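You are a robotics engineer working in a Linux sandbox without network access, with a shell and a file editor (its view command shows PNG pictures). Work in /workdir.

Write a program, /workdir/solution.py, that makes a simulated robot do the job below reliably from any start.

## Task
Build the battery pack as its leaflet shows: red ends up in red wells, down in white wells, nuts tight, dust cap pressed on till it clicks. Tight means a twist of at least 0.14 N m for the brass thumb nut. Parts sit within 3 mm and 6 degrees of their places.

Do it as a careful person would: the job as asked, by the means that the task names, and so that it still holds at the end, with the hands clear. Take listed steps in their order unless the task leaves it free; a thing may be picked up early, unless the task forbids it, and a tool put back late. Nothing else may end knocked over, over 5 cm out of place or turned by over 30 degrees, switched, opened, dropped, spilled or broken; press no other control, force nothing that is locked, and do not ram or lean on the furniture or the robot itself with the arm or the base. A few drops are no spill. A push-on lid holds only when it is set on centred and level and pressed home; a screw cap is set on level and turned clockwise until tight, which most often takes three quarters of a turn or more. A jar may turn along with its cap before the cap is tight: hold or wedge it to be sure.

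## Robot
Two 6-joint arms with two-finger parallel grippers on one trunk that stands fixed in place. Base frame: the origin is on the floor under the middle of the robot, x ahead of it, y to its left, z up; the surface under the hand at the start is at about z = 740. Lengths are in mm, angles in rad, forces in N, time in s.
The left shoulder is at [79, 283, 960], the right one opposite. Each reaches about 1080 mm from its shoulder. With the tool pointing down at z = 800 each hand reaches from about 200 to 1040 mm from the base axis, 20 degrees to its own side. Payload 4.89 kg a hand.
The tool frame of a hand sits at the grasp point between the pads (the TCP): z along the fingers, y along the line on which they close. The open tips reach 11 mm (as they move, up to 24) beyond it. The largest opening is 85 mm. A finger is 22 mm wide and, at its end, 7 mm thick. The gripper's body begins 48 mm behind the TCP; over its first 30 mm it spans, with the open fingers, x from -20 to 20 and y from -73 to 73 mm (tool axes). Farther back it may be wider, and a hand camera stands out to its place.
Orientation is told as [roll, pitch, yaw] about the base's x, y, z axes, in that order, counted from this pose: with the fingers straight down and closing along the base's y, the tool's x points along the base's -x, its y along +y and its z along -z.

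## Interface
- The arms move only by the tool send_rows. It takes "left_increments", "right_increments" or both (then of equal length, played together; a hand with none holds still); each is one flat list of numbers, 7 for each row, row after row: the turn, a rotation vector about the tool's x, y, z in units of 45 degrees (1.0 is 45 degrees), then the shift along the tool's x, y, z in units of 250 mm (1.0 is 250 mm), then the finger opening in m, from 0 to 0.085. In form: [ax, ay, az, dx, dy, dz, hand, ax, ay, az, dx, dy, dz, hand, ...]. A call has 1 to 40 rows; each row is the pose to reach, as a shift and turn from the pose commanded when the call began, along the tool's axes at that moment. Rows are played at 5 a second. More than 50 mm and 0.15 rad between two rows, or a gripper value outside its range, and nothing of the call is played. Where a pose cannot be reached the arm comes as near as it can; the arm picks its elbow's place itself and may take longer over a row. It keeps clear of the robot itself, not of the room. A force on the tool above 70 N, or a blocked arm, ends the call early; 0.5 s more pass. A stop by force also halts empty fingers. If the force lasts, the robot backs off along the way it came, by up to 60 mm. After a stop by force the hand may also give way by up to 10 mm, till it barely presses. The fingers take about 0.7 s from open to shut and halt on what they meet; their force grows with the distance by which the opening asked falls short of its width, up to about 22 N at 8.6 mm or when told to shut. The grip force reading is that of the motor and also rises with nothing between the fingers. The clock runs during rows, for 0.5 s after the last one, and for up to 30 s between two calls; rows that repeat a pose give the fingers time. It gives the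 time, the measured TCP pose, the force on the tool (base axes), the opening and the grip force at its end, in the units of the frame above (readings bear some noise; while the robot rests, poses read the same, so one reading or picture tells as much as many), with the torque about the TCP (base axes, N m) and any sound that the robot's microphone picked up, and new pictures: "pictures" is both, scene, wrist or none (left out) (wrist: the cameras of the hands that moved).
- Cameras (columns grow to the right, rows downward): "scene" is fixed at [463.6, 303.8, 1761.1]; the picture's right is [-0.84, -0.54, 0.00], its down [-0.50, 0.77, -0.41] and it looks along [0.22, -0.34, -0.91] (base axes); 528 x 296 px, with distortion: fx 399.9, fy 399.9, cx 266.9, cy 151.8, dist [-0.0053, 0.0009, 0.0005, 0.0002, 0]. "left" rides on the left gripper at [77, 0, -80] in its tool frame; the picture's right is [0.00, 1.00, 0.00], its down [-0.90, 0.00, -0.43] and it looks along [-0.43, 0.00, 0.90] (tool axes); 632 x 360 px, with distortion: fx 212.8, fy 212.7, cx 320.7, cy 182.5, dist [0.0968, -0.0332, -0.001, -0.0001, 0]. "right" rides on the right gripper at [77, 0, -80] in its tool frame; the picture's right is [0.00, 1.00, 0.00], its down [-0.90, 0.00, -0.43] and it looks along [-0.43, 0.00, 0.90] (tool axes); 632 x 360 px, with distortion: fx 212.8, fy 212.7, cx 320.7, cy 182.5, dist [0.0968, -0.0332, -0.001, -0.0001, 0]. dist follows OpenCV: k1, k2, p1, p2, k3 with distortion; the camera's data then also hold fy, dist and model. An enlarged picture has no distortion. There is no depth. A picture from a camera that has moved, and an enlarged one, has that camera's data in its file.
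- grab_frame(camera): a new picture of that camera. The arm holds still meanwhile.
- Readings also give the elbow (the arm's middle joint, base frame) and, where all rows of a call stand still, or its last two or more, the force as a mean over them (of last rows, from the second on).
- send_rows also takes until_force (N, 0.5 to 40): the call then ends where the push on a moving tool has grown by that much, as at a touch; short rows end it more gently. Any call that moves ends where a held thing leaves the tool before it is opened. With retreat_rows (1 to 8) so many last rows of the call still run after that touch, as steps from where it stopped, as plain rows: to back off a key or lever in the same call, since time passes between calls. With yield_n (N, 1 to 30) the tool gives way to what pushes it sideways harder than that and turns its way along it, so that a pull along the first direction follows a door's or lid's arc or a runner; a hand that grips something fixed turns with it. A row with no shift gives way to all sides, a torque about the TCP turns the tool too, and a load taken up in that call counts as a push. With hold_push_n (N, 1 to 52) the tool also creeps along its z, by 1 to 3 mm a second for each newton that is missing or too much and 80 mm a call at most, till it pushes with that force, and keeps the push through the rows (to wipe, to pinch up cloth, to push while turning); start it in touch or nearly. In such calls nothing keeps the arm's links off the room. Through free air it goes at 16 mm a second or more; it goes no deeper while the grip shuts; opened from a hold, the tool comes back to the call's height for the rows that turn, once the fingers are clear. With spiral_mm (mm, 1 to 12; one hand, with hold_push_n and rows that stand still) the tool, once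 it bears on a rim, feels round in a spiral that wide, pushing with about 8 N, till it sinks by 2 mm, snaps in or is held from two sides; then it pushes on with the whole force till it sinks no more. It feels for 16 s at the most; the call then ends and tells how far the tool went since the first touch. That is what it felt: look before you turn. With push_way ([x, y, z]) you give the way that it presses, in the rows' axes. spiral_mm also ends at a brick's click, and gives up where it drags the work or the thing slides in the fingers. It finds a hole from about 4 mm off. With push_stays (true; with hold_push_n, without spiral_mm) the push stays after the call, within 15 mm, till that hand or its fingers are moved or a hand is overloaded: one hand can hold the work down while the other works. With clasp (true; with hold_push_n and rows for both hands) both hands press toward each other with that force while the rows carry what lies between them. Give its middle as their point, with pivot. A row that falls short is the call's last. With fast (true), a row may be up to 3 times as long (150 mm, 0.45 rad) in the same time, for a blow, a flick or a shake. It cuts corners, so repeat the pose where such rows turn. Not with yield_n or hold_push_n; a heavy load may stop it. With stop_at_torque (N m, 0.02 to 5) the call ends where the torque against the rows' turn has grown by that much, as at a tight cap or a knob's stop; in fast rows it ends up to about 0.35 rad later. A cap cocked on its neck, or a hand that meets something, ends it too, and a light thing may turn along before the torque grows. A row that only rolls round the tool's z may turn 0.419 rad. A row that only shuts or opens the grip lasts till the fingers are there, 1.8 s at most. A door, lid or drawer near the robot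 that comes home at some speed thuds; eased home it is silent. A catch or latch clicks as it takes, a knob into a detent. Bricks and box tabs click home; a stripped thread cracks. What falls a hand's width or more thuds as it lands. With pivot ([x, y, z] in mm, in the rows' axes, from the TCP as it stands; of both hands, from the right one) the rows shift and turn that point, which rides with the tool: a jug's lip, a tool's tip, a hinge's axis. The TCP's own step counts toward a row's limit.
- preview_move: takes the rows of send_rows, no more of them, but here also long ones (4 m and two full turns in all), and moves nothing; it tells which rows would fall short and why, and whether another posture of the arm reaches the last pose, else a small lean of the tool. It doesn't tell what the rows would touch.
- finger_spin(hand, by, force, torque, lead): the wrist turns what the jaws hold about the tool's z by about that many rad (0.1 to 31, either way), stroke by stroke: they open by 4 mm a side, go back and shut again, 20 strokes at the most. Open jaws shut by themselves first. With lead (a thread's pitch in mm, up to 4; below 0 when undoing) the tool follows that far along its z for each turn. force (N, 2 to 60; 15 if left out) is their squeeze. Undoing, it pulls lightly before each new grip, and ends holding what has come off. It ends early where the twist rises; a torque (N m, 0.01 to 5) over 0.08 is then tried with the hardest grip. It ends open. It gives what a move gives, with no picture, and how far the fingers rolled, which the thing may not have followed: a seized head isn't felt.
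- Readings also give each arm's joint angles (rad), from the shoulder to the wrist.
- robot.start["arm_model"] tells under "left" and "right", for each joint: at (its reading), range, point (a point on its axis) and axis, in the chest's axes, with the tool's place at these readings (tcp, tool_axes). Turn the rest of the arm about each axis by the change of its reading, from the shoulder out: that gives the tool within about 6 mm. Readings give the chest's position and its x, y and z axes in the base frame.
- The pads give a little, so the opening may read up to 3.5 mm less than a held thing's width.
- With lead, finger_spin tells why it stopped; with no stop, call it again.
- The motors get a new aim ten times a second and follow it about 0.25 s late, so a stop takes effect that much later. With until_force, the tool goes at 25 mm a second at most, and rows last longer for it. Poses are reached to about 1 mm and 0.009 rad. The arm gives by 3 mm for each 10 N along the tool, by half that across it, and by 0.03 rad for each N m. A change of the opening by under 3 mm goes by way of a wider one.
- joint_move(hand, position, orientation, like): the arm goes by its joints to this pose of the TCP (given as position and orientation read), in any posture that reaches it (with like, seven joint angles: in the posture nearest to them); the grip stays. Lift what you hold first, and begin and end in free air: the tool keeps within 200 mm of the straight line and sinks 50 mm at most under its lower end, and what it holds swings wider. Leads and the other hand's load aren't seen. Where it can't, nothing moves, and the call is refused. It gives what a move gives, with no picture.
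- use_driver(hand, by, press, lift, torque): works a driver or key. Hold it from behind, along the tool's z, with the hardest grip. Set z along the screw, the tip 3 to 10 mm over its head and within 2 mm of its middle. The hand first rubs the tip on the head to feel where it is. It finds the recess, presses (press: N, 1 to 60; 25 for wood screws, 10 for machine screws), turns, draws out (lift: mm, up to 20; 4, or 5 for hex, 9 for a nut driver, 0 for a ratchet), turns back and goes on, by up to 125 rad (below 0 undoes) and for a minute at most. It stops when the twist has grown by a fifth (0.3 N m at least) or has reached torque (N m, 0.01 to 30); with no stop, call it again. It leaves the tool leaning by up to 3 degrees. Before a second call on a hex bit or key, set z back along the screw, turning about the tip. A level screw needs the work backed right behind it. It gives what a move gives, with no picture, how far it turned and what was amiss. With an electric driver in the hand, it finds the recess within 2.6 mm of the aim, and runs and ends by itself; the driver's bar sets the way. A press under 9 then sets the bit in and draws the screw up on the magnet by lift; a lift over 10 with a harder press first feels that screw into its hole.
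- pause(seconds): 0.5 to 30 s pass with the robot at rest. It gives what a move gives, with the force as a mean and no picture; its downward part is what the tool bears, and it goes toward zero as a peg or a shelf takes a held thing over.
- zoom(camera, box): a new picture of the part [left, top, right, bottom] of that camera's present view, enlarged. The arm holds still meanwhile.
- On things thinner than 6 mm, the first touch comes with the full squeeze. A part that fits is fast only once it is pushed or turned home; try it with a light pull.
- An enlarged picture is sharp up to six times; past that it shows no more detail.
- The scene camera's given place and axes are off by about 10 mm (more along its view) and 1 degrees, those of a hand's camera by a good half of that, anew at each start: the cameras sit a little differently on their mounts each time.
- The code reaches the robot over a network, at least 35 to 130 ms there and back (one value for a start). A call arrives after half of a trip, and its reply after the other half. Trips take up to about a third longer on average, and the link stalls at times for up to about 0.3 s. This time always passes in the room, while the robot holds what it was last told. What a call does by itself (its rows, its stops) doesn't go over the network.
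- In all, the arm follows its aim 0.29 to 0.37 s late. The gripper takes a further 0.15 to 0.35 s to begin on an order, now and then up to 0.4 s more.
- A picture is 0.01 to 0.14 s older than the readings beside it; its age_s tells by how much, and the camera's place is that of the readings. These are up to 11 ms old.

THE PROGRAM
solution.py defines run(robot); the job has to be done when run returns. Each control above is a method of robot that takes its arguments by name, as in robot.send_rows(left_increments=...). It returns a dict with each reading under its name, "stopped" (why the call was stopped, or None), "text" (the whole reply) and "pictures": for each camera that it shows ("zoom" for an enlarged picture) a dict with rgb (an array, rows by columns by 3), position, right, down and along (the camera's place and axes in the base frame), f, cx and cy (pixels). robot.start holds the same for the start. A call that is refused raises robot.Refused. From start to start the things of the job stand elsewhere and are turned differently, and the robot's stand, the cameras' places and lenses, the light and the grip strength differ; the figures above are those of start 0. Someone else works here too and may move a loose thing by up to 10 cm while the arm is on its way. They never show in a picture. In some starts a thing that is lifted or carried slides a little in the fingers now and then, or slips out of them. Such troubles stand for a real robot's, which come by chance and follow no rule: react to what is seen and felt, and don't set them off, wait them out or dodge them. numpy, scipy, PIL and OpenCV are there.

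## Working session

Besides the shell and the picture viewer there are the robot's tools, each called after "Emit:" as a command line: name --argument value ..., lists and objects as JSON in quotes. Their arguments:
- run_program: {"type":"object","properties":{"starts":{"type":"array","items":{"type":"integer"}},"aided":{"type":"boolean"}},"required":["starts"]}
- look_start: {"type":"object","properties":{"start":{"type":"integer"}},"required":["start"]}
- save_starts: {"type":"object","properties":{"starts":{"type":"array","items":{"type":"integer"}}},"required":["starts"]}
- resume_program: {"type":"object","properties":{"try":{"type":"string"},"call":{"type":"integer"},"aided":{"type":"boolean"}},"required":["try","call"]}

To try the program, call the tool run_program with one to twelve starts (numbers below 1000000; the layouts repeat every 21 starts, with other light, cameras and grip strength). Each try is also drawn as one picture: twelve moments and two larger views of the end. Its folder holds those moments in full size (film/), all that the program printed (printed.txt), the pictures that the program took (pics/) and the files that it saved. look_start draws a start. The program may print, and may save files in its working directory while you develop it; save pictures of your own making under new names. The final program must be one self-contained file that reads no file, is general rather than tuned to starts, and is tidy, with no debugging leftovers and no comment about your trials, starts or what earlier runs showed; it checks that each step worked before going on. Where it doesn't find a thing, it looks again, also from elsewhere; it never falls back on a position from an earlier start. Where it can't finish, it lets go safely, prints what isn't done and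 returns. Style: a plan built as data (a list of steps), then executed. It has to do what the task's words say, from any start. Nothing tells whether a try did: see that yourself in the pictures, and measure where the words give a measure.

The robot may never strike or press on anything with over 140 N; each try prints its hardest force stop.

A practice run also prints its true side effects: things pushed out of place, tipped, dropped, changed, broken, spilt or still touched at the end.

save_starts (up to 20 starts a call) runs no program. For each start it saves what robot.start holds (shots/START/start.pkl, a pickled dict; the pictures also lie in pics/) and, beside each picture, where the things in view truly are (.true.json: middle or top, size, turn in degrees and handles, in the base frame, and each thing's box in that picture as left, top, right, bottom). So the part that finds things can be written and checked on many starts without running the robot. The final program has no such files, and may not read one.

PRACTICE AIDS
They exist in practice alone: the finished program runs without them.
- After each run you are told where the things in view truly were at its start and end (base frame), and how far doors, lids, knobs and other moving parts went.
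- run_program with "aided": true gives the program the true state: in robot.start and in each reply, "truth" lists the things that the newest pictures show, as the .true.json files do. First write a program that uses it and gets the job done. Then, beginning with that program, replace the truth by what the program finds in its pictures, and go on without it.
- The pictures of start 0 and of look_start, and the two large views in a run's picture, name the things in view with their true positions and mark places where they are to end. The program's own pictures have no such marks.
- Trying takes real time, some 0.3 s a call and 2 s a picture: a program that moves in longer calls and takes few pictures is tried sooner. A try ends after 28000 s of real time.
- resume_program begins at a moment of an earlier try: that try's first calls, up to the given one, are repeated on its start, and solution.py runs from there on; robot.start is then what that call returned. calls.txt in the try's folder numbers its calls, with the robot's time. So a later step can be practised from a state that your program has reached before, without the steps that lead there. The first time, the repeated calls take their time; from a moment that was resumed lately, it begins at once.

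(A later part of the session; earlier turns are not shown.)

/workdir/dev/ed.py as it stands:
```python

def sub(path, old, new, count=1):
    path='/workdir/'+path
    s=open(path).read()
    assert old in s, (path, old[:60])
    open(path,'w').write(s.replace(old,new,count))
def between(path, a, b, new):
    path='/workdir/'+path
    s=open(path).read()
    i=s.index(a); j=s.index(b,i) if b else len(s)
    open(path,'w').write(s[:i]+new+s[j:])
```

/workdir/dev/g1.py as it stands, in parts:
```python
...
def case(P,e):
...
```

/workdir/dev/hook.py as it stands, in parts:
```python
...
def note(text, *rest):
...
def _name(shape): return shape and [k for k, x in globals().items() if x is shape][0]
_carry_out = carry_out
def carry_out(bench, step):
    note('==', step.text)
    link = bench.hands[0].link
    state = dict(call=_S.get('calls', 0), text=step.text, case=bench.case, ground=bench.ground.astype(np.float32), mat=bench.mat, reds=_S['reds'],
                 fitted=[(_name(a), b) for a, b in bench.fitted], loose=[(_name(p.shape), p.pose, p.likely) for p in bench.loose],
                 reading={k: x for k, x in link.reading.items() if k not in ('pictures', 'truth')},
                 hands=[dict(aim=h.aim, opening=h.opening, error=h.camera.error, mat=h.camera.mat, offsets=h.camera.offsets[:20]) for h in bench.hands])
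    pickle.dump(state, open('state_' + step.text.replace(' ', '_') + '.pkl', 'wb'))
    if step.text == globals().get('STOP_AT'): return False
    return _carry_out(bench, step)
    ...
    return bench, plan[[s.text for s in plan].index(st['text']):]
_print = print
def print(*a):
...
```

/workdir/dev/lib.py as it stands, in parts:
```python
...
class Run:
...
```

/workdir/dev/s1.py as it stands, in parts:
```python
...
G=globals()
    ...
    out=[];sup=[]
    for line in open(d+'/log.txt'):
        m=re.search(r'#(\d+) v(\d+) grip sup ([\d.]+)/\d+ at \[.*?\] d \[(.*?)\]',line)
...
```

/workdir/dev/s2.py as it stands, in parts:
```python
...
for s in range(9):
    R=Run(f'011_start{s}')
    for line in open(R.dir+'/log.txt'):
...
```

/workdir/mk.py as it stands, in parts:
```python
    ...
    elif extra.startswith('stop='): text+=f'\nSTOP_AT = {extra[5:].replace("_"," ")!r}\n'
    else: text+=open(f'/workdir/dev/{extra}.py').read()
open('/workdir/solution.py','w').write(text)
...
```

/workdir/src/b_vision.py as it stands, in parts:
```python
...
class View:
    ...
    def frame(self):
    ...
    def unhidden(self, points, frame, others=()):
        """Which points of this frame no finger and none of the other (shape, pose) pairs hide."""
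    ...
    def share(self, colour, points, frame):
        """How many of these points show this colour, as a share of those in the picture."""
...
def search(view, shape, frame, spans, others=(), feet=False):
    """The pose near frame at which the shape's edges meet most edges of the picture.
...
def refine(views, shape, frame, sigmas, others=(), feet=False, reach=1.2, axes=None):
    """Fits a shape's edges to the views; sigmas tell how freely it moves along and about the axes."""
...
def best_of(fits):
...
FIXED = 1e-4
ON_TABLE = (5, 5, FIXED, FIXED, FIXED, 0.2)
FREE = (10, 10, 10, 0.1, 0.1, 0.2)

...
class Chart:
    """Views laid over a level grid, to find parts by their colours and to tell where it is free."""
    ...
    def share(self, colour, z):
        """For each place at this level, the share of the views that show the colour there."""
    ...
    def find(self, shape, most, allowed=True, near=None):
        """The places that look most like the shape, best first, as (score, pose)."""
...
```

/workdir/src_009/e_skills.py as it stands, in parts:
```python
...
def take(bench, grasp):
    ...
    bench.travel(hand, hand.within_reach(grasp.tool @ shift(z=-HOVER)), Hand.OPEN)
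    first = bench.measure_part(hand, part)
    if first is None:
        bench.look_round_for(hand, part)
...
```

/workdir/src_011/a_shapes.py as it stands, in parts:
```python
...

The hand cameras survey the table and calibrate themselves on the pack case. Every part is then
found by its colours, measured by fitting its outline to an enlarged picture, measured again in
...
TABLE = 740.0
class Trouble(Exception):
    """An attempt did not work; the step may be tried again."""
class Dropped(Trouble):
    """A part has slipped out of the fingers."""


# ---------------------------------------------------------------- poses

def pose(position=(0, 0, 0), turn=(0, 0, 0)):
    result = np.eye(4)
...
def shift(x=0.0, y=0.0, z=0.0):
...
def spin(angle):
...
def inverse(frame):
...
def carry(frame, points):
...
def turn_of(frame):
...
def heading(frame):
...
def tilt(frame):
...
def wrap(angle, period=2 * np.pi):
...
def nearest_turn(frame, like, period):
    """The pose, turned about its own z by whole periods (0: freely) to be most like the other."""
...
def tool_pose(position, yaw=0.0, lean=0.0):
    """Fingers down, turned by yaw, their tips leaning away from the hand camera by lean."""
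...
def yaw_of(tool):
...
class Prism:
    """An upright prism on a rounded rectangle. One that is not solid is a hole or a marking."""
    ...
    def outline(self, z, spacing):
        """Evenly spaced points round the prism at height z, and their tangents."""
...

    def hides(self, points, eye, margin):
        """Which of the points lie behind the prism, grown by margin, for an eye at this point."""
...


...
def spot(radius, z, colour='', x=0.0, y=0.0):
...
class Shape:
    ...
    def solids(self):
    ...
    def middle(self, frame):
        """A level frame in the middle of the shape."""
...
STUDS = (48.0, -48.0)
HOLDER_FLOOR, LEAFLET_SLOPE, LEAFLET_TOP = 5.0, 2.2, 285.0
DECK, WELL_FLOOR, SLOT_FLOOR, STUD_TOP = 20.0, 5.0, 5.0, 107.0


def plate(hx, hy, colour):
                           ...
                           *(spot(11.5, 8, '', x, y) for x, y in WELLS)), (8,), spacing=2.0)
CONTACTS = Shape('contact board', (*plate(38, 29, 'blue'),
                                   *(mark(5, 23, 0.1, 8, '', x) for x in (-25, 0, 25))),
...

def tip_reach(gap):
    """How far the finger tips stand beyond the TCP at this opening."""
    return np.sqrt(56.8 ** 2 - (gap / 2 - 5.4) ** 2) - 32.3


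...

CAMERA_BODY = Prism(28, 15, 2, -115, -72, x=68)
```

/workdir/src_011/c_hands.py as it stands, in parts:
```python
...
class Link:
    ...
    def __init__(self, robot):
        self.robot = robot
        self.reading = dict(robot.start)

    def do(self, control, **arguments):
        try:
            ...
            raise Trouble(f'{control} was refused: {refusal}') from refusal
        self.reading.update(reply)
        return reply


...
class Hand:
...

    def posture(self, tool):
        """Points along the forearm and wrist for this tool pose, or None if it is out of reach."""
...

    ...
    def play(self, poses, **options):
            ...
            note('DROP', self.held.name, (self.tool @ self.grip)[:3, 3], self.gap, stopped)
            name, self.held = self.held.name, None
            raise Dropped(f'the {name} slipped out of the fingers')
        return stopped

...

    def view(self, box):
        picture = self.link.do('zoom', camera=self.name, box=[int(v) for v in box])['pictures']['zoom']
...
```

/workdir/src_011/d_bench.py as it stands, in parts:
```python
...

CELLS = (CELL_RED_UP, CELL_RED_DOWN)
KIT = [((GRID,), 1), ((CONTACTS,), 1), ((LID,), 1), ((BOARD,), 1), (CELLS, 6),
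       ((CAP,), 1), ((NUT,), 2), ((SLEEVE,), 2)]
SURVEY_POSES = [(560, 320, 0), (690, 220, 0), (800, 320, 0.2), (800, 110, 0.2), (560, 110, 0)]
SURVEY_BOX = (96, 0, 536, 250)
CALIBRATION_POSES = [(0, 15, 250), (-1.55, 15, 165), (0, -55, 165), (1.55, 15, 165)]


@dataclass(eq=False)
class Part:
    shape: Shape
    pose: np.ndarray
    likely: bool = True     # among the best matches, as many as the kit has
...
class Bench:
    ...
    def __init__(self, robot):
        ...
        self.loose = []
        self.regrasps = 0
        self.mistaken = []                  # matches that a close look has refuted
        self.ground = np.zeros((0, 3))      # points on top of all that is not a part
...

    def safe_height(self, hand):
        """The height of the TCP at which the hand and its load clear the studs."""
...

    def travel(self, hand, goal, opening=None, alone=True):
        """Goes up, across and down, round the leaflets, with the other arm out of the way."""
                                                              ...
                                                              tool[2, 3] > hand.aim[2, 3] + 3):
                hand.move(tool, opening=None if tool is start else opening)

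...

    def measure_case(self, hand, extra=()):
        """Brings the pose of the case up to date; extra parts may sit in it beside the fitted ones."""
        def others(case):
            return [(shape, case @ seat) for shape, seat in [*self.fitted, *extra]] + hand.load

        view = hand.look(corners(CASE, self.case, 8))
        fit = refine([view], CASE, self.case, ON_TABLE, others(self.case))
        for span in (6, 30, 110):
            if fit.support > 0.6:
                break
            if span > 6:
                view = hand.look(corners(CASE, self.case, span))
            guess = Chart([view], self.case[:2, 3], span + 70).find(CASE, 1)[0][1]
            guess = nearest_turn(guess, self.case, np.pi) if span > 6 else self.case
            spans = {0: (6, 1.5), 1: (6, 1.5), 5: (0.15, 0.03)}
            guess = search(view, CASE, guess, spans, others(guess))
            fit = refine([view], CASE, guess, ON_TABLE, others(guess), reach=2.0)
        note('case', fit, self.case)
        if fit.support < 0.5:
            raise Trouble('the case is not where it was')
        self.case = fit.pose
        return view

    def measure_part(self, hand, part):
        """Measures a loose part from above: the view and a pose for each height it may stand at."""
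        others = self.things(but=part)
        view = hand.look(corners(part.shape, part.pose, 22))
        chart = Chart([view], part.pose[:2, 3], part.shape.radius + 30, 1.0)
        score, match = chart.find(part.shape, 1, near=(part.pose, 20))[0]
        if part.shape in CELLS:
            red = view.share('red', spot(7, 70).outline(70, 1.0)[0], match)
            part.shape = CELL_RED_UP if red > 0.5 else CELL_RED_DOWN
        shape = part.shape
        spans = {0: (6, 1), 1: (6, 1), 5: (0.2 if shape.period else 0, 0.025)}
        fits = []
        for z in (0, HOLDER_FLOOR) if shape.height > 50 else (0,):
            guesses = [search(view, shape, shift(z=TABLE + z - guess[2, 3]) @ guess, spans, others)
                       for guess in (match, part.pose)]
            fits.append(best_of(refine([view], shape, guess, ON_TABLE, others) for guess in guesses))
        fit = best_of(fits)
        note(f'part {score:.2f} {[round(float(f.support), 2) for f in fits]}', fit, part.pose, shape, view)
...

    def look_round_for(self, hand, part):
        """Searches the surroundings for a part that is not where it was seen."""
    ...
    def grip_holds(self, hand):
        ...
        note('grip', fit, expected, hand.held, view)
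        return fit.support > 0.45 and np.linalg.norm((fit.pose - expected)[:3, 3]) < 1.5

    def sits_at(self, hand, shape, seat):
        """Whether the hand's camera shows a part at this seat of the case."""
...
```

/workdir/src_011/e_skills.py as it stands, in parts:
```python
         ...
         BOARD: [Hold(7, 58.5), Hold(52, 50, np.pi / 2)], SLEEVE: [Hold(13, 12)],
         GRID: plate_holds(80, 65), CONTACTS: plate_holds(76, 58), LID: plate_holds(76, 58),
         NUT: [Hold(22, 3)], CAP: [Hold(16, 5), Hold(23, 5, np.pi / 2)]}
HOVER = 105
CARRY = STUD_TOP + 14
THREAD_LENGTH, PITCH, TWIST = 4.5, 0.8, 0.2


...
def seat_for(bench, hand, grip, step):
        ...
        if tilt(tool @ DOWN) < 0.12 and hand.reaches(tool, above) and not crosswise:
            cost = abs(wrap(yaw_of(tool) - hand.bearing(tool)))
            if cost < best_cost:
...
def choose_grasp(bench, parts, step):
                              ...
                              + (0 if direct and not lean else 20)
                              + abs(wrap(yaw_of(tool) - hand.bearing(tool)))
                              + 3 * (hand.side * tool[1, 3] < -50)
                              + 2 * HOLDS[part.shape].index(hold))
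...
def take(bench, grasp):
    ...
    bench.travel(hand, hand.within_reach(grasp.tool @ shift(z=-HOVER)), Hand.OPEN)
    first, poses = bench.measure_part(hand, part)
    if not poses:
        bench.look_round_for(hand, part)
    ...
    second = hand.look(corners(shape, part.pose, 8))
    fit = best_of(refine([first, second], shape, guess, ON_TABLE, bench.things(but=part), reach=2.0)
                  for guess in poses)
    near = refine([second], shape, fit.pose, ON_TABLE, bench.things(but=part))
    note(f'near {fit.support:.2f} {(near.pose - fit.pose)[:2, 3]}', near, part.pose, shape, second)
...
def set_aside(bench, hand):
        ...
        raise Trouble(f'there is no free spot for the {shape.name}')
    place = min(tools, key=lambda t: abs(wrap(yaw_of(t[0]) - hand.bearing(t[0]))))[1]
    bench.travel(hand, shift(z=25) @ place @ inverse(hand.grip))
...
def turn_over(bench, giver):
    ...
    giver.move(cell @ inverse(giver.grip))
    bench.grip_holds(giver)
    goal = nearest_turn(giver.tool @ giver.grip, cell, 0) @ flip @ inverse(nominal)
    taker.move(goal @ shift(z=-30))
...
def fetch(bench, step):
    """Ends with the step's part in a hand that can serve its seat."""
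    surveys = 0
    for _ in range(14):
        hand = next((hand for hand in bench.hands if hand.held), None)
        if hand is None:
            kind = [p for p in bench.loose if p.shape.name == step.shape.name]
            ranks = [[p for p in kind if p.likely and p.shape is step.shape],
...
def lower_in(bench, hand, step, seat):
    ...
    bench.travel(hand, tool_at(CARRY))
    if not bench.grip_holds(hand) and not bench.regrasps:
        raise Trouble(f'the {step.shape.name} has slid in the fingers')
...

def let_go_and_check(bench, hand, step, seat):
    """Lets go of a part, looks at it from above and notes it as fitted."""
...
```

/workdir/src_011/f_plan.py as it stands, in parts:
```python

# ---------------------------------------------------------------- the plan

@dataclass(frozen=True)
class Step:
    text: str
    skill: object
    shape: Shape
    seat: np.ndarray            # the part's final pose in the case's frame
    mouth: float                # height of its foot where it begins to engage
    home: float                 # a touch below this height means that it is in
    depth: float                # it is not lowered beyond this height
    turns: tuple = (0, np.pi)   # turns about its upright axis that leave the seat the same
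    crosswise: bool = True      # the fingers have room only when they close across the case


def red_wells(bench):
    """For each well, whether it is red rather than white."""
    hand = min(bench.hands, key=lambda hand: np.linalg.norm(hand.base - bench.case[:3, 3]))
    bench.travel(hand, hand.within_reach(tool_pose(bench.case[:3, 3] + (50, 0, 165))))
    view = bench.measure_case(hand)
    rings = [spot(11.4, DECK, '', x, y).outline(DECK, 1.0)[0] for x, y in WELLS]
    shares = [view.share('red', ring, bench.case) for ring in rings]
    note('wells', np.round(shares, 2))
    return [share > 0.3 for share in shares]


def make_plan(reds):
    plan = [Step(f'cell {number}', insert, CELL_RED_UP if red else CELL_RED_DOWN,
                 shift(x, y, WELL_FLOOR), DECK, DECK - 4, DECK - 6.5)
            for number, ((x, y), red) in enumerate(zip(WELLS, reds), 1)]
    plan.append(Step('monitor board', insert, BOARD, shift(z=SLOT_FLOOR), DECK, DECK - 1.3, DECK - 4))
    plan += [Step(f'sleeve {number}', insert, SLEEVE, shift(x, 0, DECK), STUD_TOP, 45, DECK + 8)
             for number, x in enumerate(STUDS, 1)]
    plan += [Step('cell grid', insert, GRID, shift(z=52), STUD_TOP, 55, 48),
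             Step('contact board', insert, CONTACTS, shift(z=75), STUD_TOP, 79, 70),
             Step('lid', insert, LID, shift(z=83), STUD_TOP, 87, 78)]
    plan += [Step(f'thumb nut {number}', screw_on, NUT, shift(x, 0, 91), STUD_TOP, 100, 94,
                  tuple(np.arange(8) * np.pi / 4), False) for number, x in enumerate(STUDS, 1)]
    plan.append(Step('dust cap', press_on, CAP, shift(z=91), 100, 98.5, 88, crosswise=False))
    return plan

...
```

View /workdir/v/a.png

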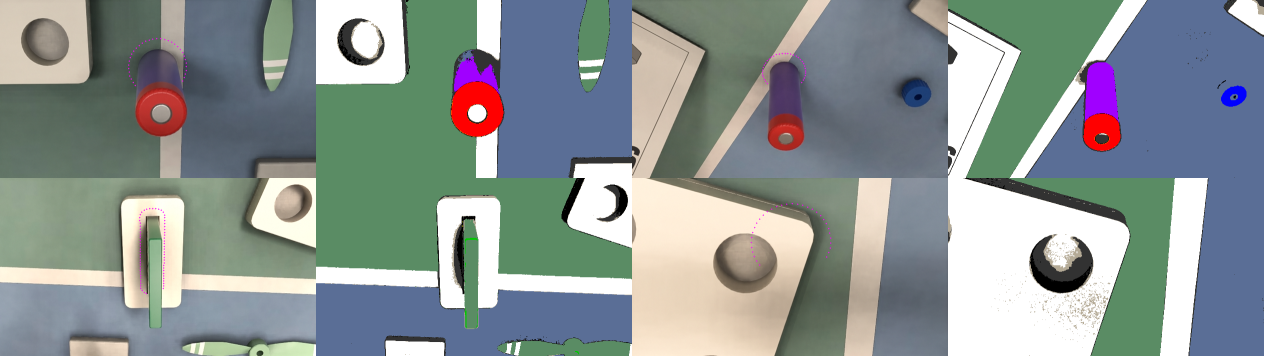

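```bash
cd /workdir && cat > /tmp/e1.py <<'E'
import sys; sys.path.insert(0,'/workdir/dev')
from ed import *
sub('src/a_shapes.py','''    """A part has slipped out of the fingers."""
''','''    """A part has slipped out of the fingers."""

    def __init__(self, shape, frame):
        super().__init__(f'the {shape.name} slipped out of the fingers')
        self.shape, self.frame = shape, frame
''')
sub('src/a_shapes.py','''    def hides(self, points, eye, margin):''','''    def grown(self, by):
        return replace(self, hx=self.hx + by, hy=self.hy + by, corner=self.corner + by)

    def moved(self, x, y, z):
        return replace(self, x=self.x + x, y=self.y + y, z0=self.z0 + z, z1=self.z1 + z)

    def hides(self, points, eye, margin):''')
sub('src/a_shapes.py','''

def tip_reach(gap):''','''CELLS = (CELL_RED_UP, CELL_RED_DOWN)
PLATES = (GRID, CONTACTS, LID)


def stacked(plates):
    """The case and these (plate, seat) pairs as one shape."""
    prisms = [prism.moved(*seat[:3, 3]) for shape, seat in plates for prism in shape.prisms]
    top = max([DECK] + [seat[2, 3] + shape.levels[0] for shape, seat in plates])
    return replace(CASE, prisms=(*CASE.prisms, *prisms), levels=(top,))


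def tip_reach(gap):''')
sub('src/d_bench.py','CELLS = (CELL_RED_UP, CELL_RED_DOWN)\n','')
between('src/c_hands.py',"            name, self.held = self.held.name, None","        return stopped",'''            dropped, self.held = Dropped(*self.load[0]), None
            raise dropped
''')
sub('src/c_hands.py','''        self.reading = dict(robot.start)
''','''        self.reading = dict(robot.start)
        self.sounds = []
''')
sub('src/c_hands.py','''        self.reading.update(reply)
''','''        self.reading.update(reply)
        self.sounds.append(str(reply.get('heard', '')))
''')
sub('src/c_hands.py','''    def view(self, box):''','''    def twirl(self, angle, torque):
        """Spins what is between the fingers down its thread; tells how far, and if it stopped."""
        reply = self.link.do('finger_spin', hand=self.name, by=float(angle), force=15,
                             torque=torque, lead=PITCH)
        self.aim, self.opening = self.tool, self.gap
        note('spin', angle, torque, reply['fingers rolled'], reply['stopped'], self.tool[:3, 3])
        return reply['fingers rolled'], reply['stopped']

    def view(self, box):''')
sub('src/a_shapes.py','''DECK, WELL_FLOOR, SLOT_FLOOR, STUD_TOP = 20.0, 5.0, 5.0, 107.0
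''','''DECK, WELL_FLOOR, SLOT_FLOOR, STUD_TOP = 20.0, 5.0, 5.0, 107.0
THREAD_TOP, PITCH = 95.5, 0.8
''')
sub('src/d_bench.py','''        self.regrasps = 0
''','''        self.astray = None                  # the part that left the fingers, till it is found
''')
between('src/d_bench.py','    def safe_height(self, hand):','    def travel(','''    def nearest_hand(self, frame):
        return min(self.hands, key=lambda hand: np.linalg.norm((hand.base - frame[:3, 3])[:2]))

    def lifted(self, hand, tool):
        """The pose, raised till the hand and its load clear the studs."""
        points = [carry(tool, (0, 0, 30)), *carry(tool, CAMERA_CORNERS)]
        if hand.held:
            points += [*carry(tool @ hand.grip, hand.held.skin)]
        return hand.within_reach(shift(z=max(0, TABLE + CARRY - np.min(points, 0)[2])) @ tool)

''')
sub('src/d_bench.py','''CALIBRATION_POSES =''','''CARRY = STUD_TOP + 14
CALIBRATION_POSES =''')
sub('src/a_shapes.py','''CAMERA_BODY = Prism(28, 15, 2, -115, -72, x=68)
''','''CAMERA_BODY = Prism(28, 15, 2, -115, -72, x=68)
CAMERA_CORNERS = [(96, 15, -72), (96, -15, -72)]
''')
sub('src/d_bench.py','''                hand.move(tool, opening=None if tool is start else opening)''','''                hand.move(tool, 0.65 if hand.held else 1, None if tool is start else opening)''')
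between('src/d_bench.py','    def measure_case(self, hand, extra=()):','    def look_round_for(','''    def measure_case(self, hand, extra=()):
        """Brings the pose of the case up to date; extra parts may sit in it beside the fitted ones."""
        def others(case):
            return [(shape, case @ seat) for shape, seat in inside if shape not in PLATES] + hand.load

        inside = [*self.fitted, *extra]
        stack = stacked([(shape, seat) for shape, seat in inside if shape in PLATES])
        hidden = hand.held in PLATES
        view = hand.look(corners(stack, self.case, 8))
        fit = refine([view], stack, self.case, UNTURNED if hidden else ON_TABLE, others(self.case))
        for span in () if hidden else (6, 30, 110):
            if fit.support > 0.6:
                break
            guess = self.case
            if span > 6:
                view = hand.look(corners(stack, self.case, span))
                guess = Chart([view], self.case[:2, 3], span + 70).find(stack, 1)[0][1]
                guess = nearest_turn(guess, self.case, np.pi)
            spans = {0: (6, 1.5), 1: (6, 1.5), 5: (0.15, 0.03)}
            guess = search(view, stack, guess, spans, others(guess))
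            fit = best_of([fit, refine([view], stack, guess, ON_TABLE, others(guess), reach=2.0)])
        note('case', fit, self.case, stack, view)
        if fit.support < 0.45:
            raise Trouble('the case is not where it was')
        self.case = fit.pose
        return view

    def overlook(self, extra=()):
        """Measures the case with an empty hand, which stays above it."""
        hand = self.nearest_hand(self.case)
        yaw = hand.bearing(tool_pose(self.case[:3, 3]))
        above = pose(self.case[:3, 3], (0, 0, yaw)) @ tool_pose((20, 0, 190))
        self.travel(hand, hand.within_reach(above), Hand.OPEN)
        return hand, self.measure_case(hand, extra)

    def measure_part(self, hand, part):
        """Measures a loose part that stands upright; returns the view if it is there."""
        others = self.things(but=part)
        view = hand.look(corners(part.shape, part.pose, 22))
        chart = Chart([view], part.pose[:2, 3], part.shape.radius + 30, 1.0)
        score, match = chart.find(part.shape, 1, near=(part.pose, 20))[0]
        if part.shape in CELLS:
            red = view.share('red', spot(7, 70).outline(70, 1.0)[0], match)
            part.shape = CELL_RED_UP if red > 0.5 else CELL_RED_DOWN
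        shape = part.shape

        def fit_at(z, guess):
            spans = {0: (6, 1), 1: (6, 1), 5: (0.2 if shape.period else 0, 0.025)}
            guess = search(view, shape, shift(z=TABLE + z - guess[2, 3]) @ guess, spans, others)
            return refine([view], shape, guess, ON_TABLE, others)

        fit = best_of(fit_at(0, guess) for guess in (match, part.pose))
        round_foot = shape.solids[0].grown(5).outline(0, 2)[0]
        round_foot = round_foot[view.unhidden(round_foot, fit.pose, [(shape, fit.pose)])]
        if shape.height > 50 and view.share('floor', round_foot, fit.pose) < 0.25:
            fit = fit_at(HOLDER_FLOOR, fit.pose)
        note(f'part {score:.2f}', fit, part.pose, shape, view)
        if fit.support < (0.5 if score > 0.12 else 0.72):
            return None
        part.pose = nearest_turn(fit.pose, part.pose, shape.period)
        return view

''')
sub('src/b_vision.py','''FREE = (10''','''UNTURNED = (1, 1, FIXED, FIXED, FIXED, FIXED)
FREE = (10''')
sub('src/d_bench.py','fit.support > 0.45 and np.linalg.norm((fit.pose - expected)[:3, 3]) < 1.5','fit.support > 0.35 and np.linalg.norm((fit.pose - expected)[:3, 3]) < 1.7')
between('src/d_bench.py','    def sits_at(self, hand, shape, seat):',None,'''    def sits_at(self, hand, shape, seat, slack=3.0):
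        """Whether the camera of an empty hand over the case shows a part at this seat."""
        if shape is BOARD:
            above = self.case @ shift(z=155)
            sides = [above @ spin(yaw) @ tool_pose((30, 0, 0)) for yaw in (np.pi / 2, -np.pi / 2)]
            hand.move(hand.within_reach(min(sides, key=hand.awkwardness)))
        self.measure_case(hand, [(shape, seat)] * (shape not in PLATES))
        expected = self.case @ seat
        view = hand.look(corners(shape, expected, 8))
        axes = shape.middle(expected)
        axes = axes @ spin(np.arctan2(*(view.frame - axes)[1::-1, 3]))
        guesses = [expected, search(view, shape, expected, {0: (1, 1), 1: (1, 1), 2: (16, 1)}, self.pack)]
        fit = best_of(refine([view], shape, shift(z=guess[2, 3] - expected[2, 3]) @ expected,
                             (FIXED, 1, 5, 0.02, FIXED, 0.02), self.pack, axes=axes) for guess in guesses)
        note('seated', fit, expected, shape, view)
        return fit.support > 0.5 and fit.pose[2, 3] - expected[2, 3] < slack and tilt(fit.pose) < 0.05
''')
sub('src/c_hands.py','''    def posture(self, tool):''','''    def awkwardness(self, tool):
        """How far the wrist is rolled from its middle."""
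        return abs(wrap(yaw_of(tool) - self.bearing(tool)))

    def posture(self, tool):''')
sub('src/e_skills.py','cost = abs(wrap(yaw_of(tool) - hand.bearing(tool)))','cost = hand.awkwardness(tool)')
sub('src/e_skills.py','''                              + abs(wrap(yaw_of(tool) - hand.bearing(tool)))
''','''                              + hand.awkwardness(tool)
''')
sub('src/e_skills.py','key=lambda t: abs(wrap(yaw_of(t[0]) - hand.bearing(t[0]))))','key=lambda t: hand.awkwardness(t[0]))')
sub('src/e_skills.py','''CARRY = STUD_TOP + 14
THREAD_LENGTH, PITCH, TWIST = 4.5, 0.8, 0.2
''','''TIGHT, SNUG, TIGHTENING = 0.15, 0.06, 0.19      # twists in N m
''')
sub('src/e_skills.py','''    first, poses = bench.measure_part(hand, part)
    if not poses:''','''    first = bench.measure_part(hand, part)
    if not first:''')
sub('src/e_skills.py','''    fit = best_of(refine([first, second], shape, guess, ON_TABLE, bench.things(but=part), reach=2.0)
                  for guess in poses)
''','''    fit = refine([first, second], shape, part.pose, ON_TABLE, bench.things(but=part), reach=2.0)
''')
sub('src/e_skills.py','''    if not bench.grip_holds(hand) and not bench.regrasps:''','''    if not bench.grip_holds(hand) and not step.failures:''')
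sub('src/e_skills.py','''    bench.grip_holds(giver)
''','')
between('src/e_skills.py','def let_go_and_check(',None,'''def withdraw(bench, hand):
    """Takes the fingers straight up, away from the pack, and opens them."""
    hand.move(shift(z=25) @ hand.aim, pace=0.4)
    hand.move(bench.lifted(hand, hand.aim))
    hand.set_fingers(Hand.OPEN)


def let_go(bench, hand, widen):
    bench.astray = Part(*hand.load[0])
    release(hand, widen)


def note_fitted(bench, step, seat):
    bench.fitted.append((step.shape, seat))
    bench.astray = None


def tamp(bench, hand, step, x, force):
    """Presses on the top of a part with the shut finger tips."""
    top = bench.case @ step.seat @ shift(x, 0, step.shape.levels[-1])
    tool = min((top @ spin(yaw) @ Hold(0, 0).tool(0) for yaw in (0, np.pi)), key=hand.awkwardness)
    bench.travel(hand, shift(z=25) @ tool, 0)
    hand.feel(shift(z=-force / 3) @ tool, force, 1.5)
    note('tamp', hand.tool[2, 3] - tool[2, 3], hand.read('contact_force'))
    withdraw(bench, hand)


def in_place_already(bench, step):
    """Whether a part that left the fingers earlier has found its seat after all."""
    return bench.astray and bench.sits_at(bench.overlook()[0], step.shape, step.seat, step.slack)


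def insert(bench, step):
    if in_place_already(bench, step):
        return note_fitted(bench, step, step.seat)
    hand, seat = fetch(bench, step)
    lower_in(bench, hand, step, seat)
    let_go(bench, hand, 5)
    withdraw(bench, hand)
    for x in [*step.press_points, None]:
        if bench.sits_at(hand, step.shape, seat):
            return note_fitted(bench, step, seat)
        if x is not None:
            tamp(bench, hand, step, x, 7)
    raise Trouble(f'the {step.shape.name} does not sit in its place')


def round_nut(bench, hand, foot):
    """The tool pose at which the fingers stand round a nut with its foot at this pose in the case."""
    place = (bench.case @ foot)[:3, 3]
    return pose(place, (0, 0, hand.bearing(tool_pose(place)))) @ HOLDS[NUT][0].tool(0)


def screw_on(bench, step):
    """Sets a nut on its stud and runs it down to just above the lid, which would rock under it."""
    if in_place_already(bench, step):
        hand = bench.nearest_hand(bench.case)
        bench.travel(hand, shift(z=30) @ round_nut(bench, hand, step.seat), 32)
    else:
        hand, seat = fetch(bench, step)
        lower_in(bench, hand, step, seat)
        let_go(bench, hand, 8)
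    rise = THREAD_TOP - step.seat[2, 3]
    hand.move(round_nut(bench, hand, step.seat @ shift(z=rise)))
    left, stopped = (rise - 0.2) / PITCH * 2 * np.pi, None
    while left > 0.3 and not stopped:
        turned, stopped = hand.twirl(min(left, 31), SNUG)
        left -= max(turned, 1)
    withdraw(bench, hand)
    if not bench.sits_at(hand, NUT, step.seat, 2.2):
        raise Trouble('the nut did not run down its thread')
    note_fitted(bench, step, step.seat)


def resists(hand, torque):
    """Whether the nut between the fingers stands still under this twist."""
    start, opening = hand.tool, hand.opening
    hand.set_fingers(0)
    stopped = hand.play([hand.aim @ spin(0.03 * row) for row in range(1, 11)], stop_at_torque=torque)
    turned = np.linalg.norm(turn_of(inverse(start) @ hand.tool))
    note('resists', stopped, turned, hand.read('ft_torque'), hand.gap, hand.read('finger_force'))
    hand.set_fingers(opening)
    return bool(stopped) and turned < 0.2


def tighten(bench, step):
    hand = bench.nearest_hand(bench.case)
    bench.travel(hand, bench.lifted(hand, round_nut(bench, hand, step.seat)), Hand.OPEN)
    bench.measure_case(hand)
    hand.move(shift(z=25) @ round_nut(bench, hand, step.seat), opening=32)
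    if hand.feel(round_nut(bench, hand, step.seat), 4, 3):
        withdraw(bench, hand)
        raise Trouble('the fingers met something beside the nut')
    for _ in range(3):
        stopped = hand.twirl(12, step.twist)[1]
        if stopped and (step.twist < TIGHT or resists(hand, TIGHT)):
            withdraw(bench, hand)
            return bench.measure_case(hand)
    withdraw(bench, hand)
    raise Trouble('the nut is not tight')


def press_on(bench, step):
    """Sets the cap on and presses it till it clicks, with the finger tips if the grip is too weak."""
    def clicked():
        return any('snap' in sound or 'click' in sound for sound in hand.link.sounds)

    hand = bench.nearest_hand(bench.case)
    if not in_place_already(bench, step):
        hand.link.sounds.clear()
        hand, seat = fetch(bench, step)
        lower_in(bench, hand, step, seat)
        hand.feel(shift(z=-15) @ hand.aim, 25, 1)
        note('pressed', (inverse(bench.case @ seat) @ hand.tool @ hand.grip)[:3, 3], hand.read('contact_force'))
        let_go(bench, hand, 5)
        withdraw(bench, hand)
    if not clicked():
        tamp(bench, hand, step, 0, 38)
    if not bench.sits_at(hand, CAP, step.seat, 3 if clicked() else 1.5):
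        raise Trouble('the cap is not pressed home')
    note_fitted(bench, step, step.seat)
''')
sub('src/e_skills.py','''    surveys = 0
    for _ in range(14):''','''    surveys = 0
    if bench.astray:
        bench.survey()
        bench.astray = None
    for _ in range(14):''')
open('/workdir/src/f_plan.py','w').write('''

# ---------------------------------------------------------------- the plan

@dataclass
class Step:
    text: str
    skill: object
    shape: Shape
    seat: np.ndarray            # the part's final pose in the case's frame
    mouth: float = STUD_TOP     # height of its foot where it begins to engage
    home: float = 0.0           # a touch below this height means that it is in
    depth: float = 0.0          # it is not lowered beyond this height
    turns: tuple = (0, np.pi)   # turns about its upright axis that leave the seat the same
    crosswise: bool = True      # the fingers have room only when they close across the case
    press_points: tuple = ()    # along the case, where to press on it if it sticks
    slack: float = 3.0          # how far above its seat it counts as set on
    twist: float = 0.0
    failures: int = 0


def red_wells(bench):
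    """For each well, whether it is red rather than white."""
    view = bench.overlook()[1]
    rings = [spot(11.4, DECK, '', x, y).outline(DECK, 1.0)[0] for x, y in WELLS]
    shares = [view.share('red', ring, bench.case) for ring in rings]
    note('wells', np.round(shares, 2))
    return [share > 0.3 for share in shares]


def make_plan(reds):
    """The steps of the leaflet, in its order."""
    plan = [Step(f'cell {number}', insert, CELL_RED_UP if red else CELL_RED_DOWN,
                 shift(x, y, WELL_FLOOR), DECK, DECK - 4, DECK - 6.5, press_points=(0,))
            for number, ((x, y), red) in enumerate(zip(WELLS, reds), 1)]
    plan.append(Step('monitor board', insert, BOARD, shift(z=SLOT_FLOOR), DECK, DECK - 1.3, DECK - 4,
                     press_points=(14, -14, 13, -13)))
    plan += [Step(f'sleeve {number}', insert, SLEEVE, shift(x, 0, DECK), home=45, depth=DECK + 8)
             for number, x in enumerate(STUDS, 1)]
    plan += [Step('cell grid', insert, GRID, shift(z=52), home=55, depth=48),
             Step('contact board', insert, CONTACTS, shift(z=75), home=79, depth=70, press_points=(0,)),
             Step('lid', insert, LID, shift(z=83), home=87, depth=78, press_points=(22, -22))]
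    nuts = {number: shift(x, 0, 91) for number, x in enumerate(STUDS, 1)}
    plan += [Step(f'thumb nut {number}', screw_on, NUT, seat, home=100, depth=94,
                  turns=tuple(np.arange(8) * np.pi / 4), crosswise=False, slack=7)
             for number, seat in nuts.items()]
    plan += [Step(f'{verb} nut {number}', tighten, NUT, nuts[number], twist=twist)
             for verb, number, twist in [('snug', 2, SNUG), ('tighten', 1, TIGHTENING),
                                         ('tighten', 2, TIGHTENING), ('retighten', 1, TIGHTENING)]]
    plan.append(Step('dust cap', press_on, CAP, shift(z=91), 100, 98.5, 88, crosswise=False, slack=9))
    return plan


def empty_hands(bench):
    """Stands whatever is held on the mat, and takes the hands up."""
    for hand in bench.hands:
        if hand.held:
            hand.feel(bench.lifted(hand, hand.aim), 10, 4)
            set_aside(bench, hand)


def carry_out(bench, step):
    """Does a step, starting afresh after any trouble; tells whether it is done."""
    while step.failures < 6:
        try:
            if step.failures:
                empty_hands(bench)
                bench.overlook()
            step.skill(bench, step)
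            return True
        except Trouble as trouble:
            print(f'{step.text}: {trouble}')
            step.failures += 1
            if isinstance(trouble, Dropped):
                bench.astray = Part(trouble.shape, trouble.frame)
    return False


def prepare(robot):
    bench = Bench(robot)
    bench.survey()
    return bench, make_plan(red_wells(bench))


def run(robot):
    bench, plan = prepare(robot)
    for step in plan:
        if not carry_out(bench, step):
            return
    for hand in bench.hands:
        bench.park(hand)
''')
between('dev/hook.py','_carry_out = carry_out','_print = print','''_carry_out = carry_out
def carry_out(bench, step):
    note('==', step.text)
    if step.text == globals().get('STOP_AT'): return False
    ok = _carry_out(bench, step)
    T = bench.hands[0].link.reading.get('truth')
    if T and (step.shape in (NUT, LID, BOARD, CAP)):
        note('truth', [(t['name'][-4:], *map(int, t['centre']), int(t['yaw']), t['tilt']) for t in T if t['name'][-3:] in ('nut', 'ase', 'lid', 'cap') and t['centre'][2] > 760 or 'monitor' in t['name'] and step.shape is BOARD])
    return ok
''')
E
python3 /tmp/e1.py && python3 mk.py hook && cd dev && cat > s3.py <<'E'
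from s1 import *
import collections
out=collections.defaultdict(list)
for s in (0,3,4,6,7):
    R=Run(f'011_start{s}');fitted=[];step=None
    order=[(GRID,52),(CONTACTS,75),(LID,83)]
    for line in open(R.dir+'/log.txt'):
        if ' == ' in line: step=line.split('== ')[1].strip()
        m=re.search(r'#(\d+) v(\d+) case sup (\S+)/.* at \[(.*?)\] d',line)
        if not m or step not in('contact board','lid','thumb nut 1'): continue
        v=R[int(m[2])];T=[t for t in v.e['truth'] if t['name']=='pack case']
        if not T: continue
        t=T[0];p=np.array(m[4].split(),float)
        n={'contact board':1,'lid':2,'thumb nut 1':3}[step]
        if not v.e['held'] and step!='thumb nut 1': n+=1
        st=stacked([(a,shift(z=z)) for a,z in order[:n]])
        c=pose(p,(0,0,np.radians(t['yaw'])))
        others=[(CELL_RED_UP,c@shift(x,y,5)) for x,y in WELLS]+[(SLEEVE,c@shift(x,0,20)) for x in STUDS]+([(G[v.e['held']],v.e['tool']@v.e['grip'])] if v.e['held'] else [])
        t0=time.time();f=refine([v],st,c,UNTURNED if v.e['held'] in('LID','CONTACTS') else ON_TABLE,others);t0=time.time()-t0
        g=Chart([v],p[:2],180).find(st,1)[0]
        print(s,step[:5],v.e['held'],m[3],round(f.support,2),f.count,(f.pose-c)[:2,3],round(np.degrees(heading(inverse(c)@f.pose)),1),round(t0,1),'find',round(float(g[0]),2),(g[1]-c)[:2,3],round(np.degrees(wrap(heading(inverse(c)@g[1]),np.pi))))
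E
python3 s3.py
```

```text
1748 lines
0 conta CONTACTS 0.98 0.87 197 [0.2 0.1] -0.0 0.2 find 0.16 [ 2. -2.] -2
0 conta None 0.91 0.89 570 [-0.2 -0.1] 0.3 0.2 find 0.62 [0. 0.] -2
0 lid LID 0.97 0.77 201 [-0.2  0. ] 0.0 0.2 find 0.06 [  6. -30.] 41
0 lid None 0.90 0.78 478 [-0.1  0.1] 0.0 0.2 find 0.88 [0. 2.] -2
0 thumb NUT 0.94 0.82 544 [-0.1  0. ] 0.1 0.2 find 0.86 [ 2. -0.] -2
0 thumb None 0.17 0.14 721 [ 0.1 -0.9] -0.7 0.2 find 0.74 [ -92. -158.] 6
0 thumb NUT 0.89 0.49 525 [-0.  0.] 0.1 0.2 find 0.82 [2. 2.] 6
0 thumb NUT 0.94 0.64 415 [0.  0.1] 0.1 0.2 find 0.54 [ 2. 50.] -75
0 thumb NUT 0.94 0.66 421 [0.1 0. ] 0.0 0.2 find 0.55 [ 2. 50.] -75
0 thumb NUT 0.94 0.66 414 [0.1 0. ] -0.1 0.3 find 0.55 [ 2. 50.] -81
3 conta CONTACTS 0.84 0.8 188 [ 0.5 -0. ] 0.0 0.1 find 0.14 [ 0. -2.] 1
3 conta None 0.76 0.81 599 [ 0.2 -0. ] -0.3 0.2 find 0.18 [ 0. -0.] 0
3 lid LID 0.69 0.48 207 [-0.8 -0.3] -0.0 0.2 find 0.0 [-180. -180.] 87
3 lid LID 0.63 0.67 205 [-0.9  0.5] -0.0 0.2 find 0.0 [-180. -180.] 87
3 lid LID 0.61 0.74 222 [-0.2  0.3] 0.0 0.1 find 0.0 [-180. -180.] 88
3 lid None 0.67 0.71 483 [ 0.2 -0.1] -0.3 0.2 find 0.86 [0. 2.] 1
3 thumb NUT 0.93 0.73 543 [ 0.4 -0. ] -0.2 0.2 find 0.88 [2. 0.] 1
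3 thumb None 0.65 0.48 505 [ 0.5 -0.3] 0.1 0.2 find 0.84 [2. 2.] 1
4 conta CONTACTS 0.98 0.83 155 [0. 0.] 0.0 0.2 find 0.12 [ 0. -0.] -2
4 conta None 0.91 0.71 572 [-0.5  0.4] 0.3 0.2 find 0.35 [ 0. -0.] -1
4 lid LID 0.88 0.59 186 [-0.1  0.2] -0.0 0.2 find 0.07 [-70. -10.] -14
4 lid None 0.82 0.65 474 [-0.4 -0.1] -0.2 0.2 find 0.9 [0. 0.] -2
4 thumb NUT 0.96 0.77 450 [-0. -0.] -0.2 0.2 find 0.54 [-32. -14.] -63
4 thumb None 0.84 0.56 553 [0. 0.] -0.2 0.2 find 0.78 [8. 0.] 0
6 conta CONTACTS 0.92 0.74 148 [-0.  0.] -0.0 0.2 find 0.13 [ 0. -0.] -1
6 conta None 0.81 0.84 569 [-0.4  0.2] -0.3 0.1 find 0.72 [ 0. -0.] -1
6 lid LID 0.88 0.76 178 [-0.3 -0.1] 0.0 0.1 find 0.0 [-46.  22.] 24
6 lid None 0.76 0.77 470 [-0.1  0.2] -0.6 0.2 find 0.9 [0. 0.] -1
6 thumb NUT 0.94 0.72 432 [0. 0.] -0.5 0.2 find 0.54 [-22.  30.] -32
6 thumb None 0.89 0.51 575 [-0.   0.1] -0.6 0.2 find 0.81 [2. 2.] 1
7 conta CONTACTS 0.83 0.81 158 [-0.1 -0.1] -0.0 0.2 find 0.12 [2. 0.] -3
7 conta None 0.81 0.88 567 [ 0.1 -0. ] -0.2 0.2 find 0.61 [0. 0.] -3
7 lid LID 0.83 0.79 177 [-0.1 -0.1] -0.0 0.2 find 0.03 [ 10. -18.] -15
7 lid None 0.87 0.83 472 [0.2 0.1] -0.3 0.2 find 0.88 [0. 0.] 4
7 thumb NUT 0.90 0.64 528 [ 0.2 -0. ] -0.3 0.2 find 0.75 [4. 0.] -9
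7 thumb None 0.84 0.52 533 [-0.1  0.1] -0.6 0.2 find 0.82 [2. 2.] 4
```

```bash
cd /workdir && cat > /tmp/e2.py <<'E'
import sys; sys.path.insert(0,'/workdir/dev')
from ed import *
between('src/d_bench.py','    def measure_case(self, hand, extra=()):','    def overlook(','''    def measure_case(self, hand, extra=()):
        """Brings the pose of the case up to date; extra parts may sit in it beside the fitted ones."""
        def others(case, but=()):
            return [(shape, case @ seat) for shape, seat in inside if shape not in but] + hand.load

        def fit_near(guess, reach):
            whole = refine([view], stack, guess, sigmas, others(guess, PLATES), reach=reach)
            bare = refine([view], CASE, whole.pose, np.minimum(sigmas, PLAY), others(whole.pose))
            return bare if whole.support > 0.35 else whole

        inside = [*self.fitted, *extra]
        stack = stacked([(shape, seat) for shape, seat in inside if shape in PLATES])
        covered = hand.held in PLATES
        sigmas = UNTURNED if covered else ON_TABLE
        view = hand.look(corners(stack, self.case, 8))
        fit = fit_near(self.case, 1.2)
        for span in () if covered else (6, 30, 110):
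            if fit.support > 0.6:
                break
            guesses = [self.case]
            if span > 6:
                view = hand.look(corners(stack, self.case, span))
                matches = Chart([view], self.case[:2, 3], span + 70).find(stack, 2)
                guesses = [nearest_turn(frame, self.case, np.pi) for _, frame in matches]
            for guess in guesses:
                spans = {0: (7.5, 1.5), 1: (7.5, 1.5), 5: (0.18, 0.03)}
                guess = search(view, stack, guess, spans, others(guess, PLATES))
                fit = best_of([fit, fit_near(guess, 2.0)])
        note('case', fit, self.case, CASE, view)
        if fit.support < 0.5:
            raise Trouble('the case is not where it was')
        self.case = fit.pose
        return view

''')
sub('src/b_vision.py','''FREE = (10''','''PLAY = (0.4, 0.4, FIXED, FIXED, FIXED, 0.005)
FREE = (10''')
E
python3 /tmp/e2.py && python3 mk.py hook && python3 -m pyflakes solution.py 2>/dev/null | head
```

```text
1756 lines
```

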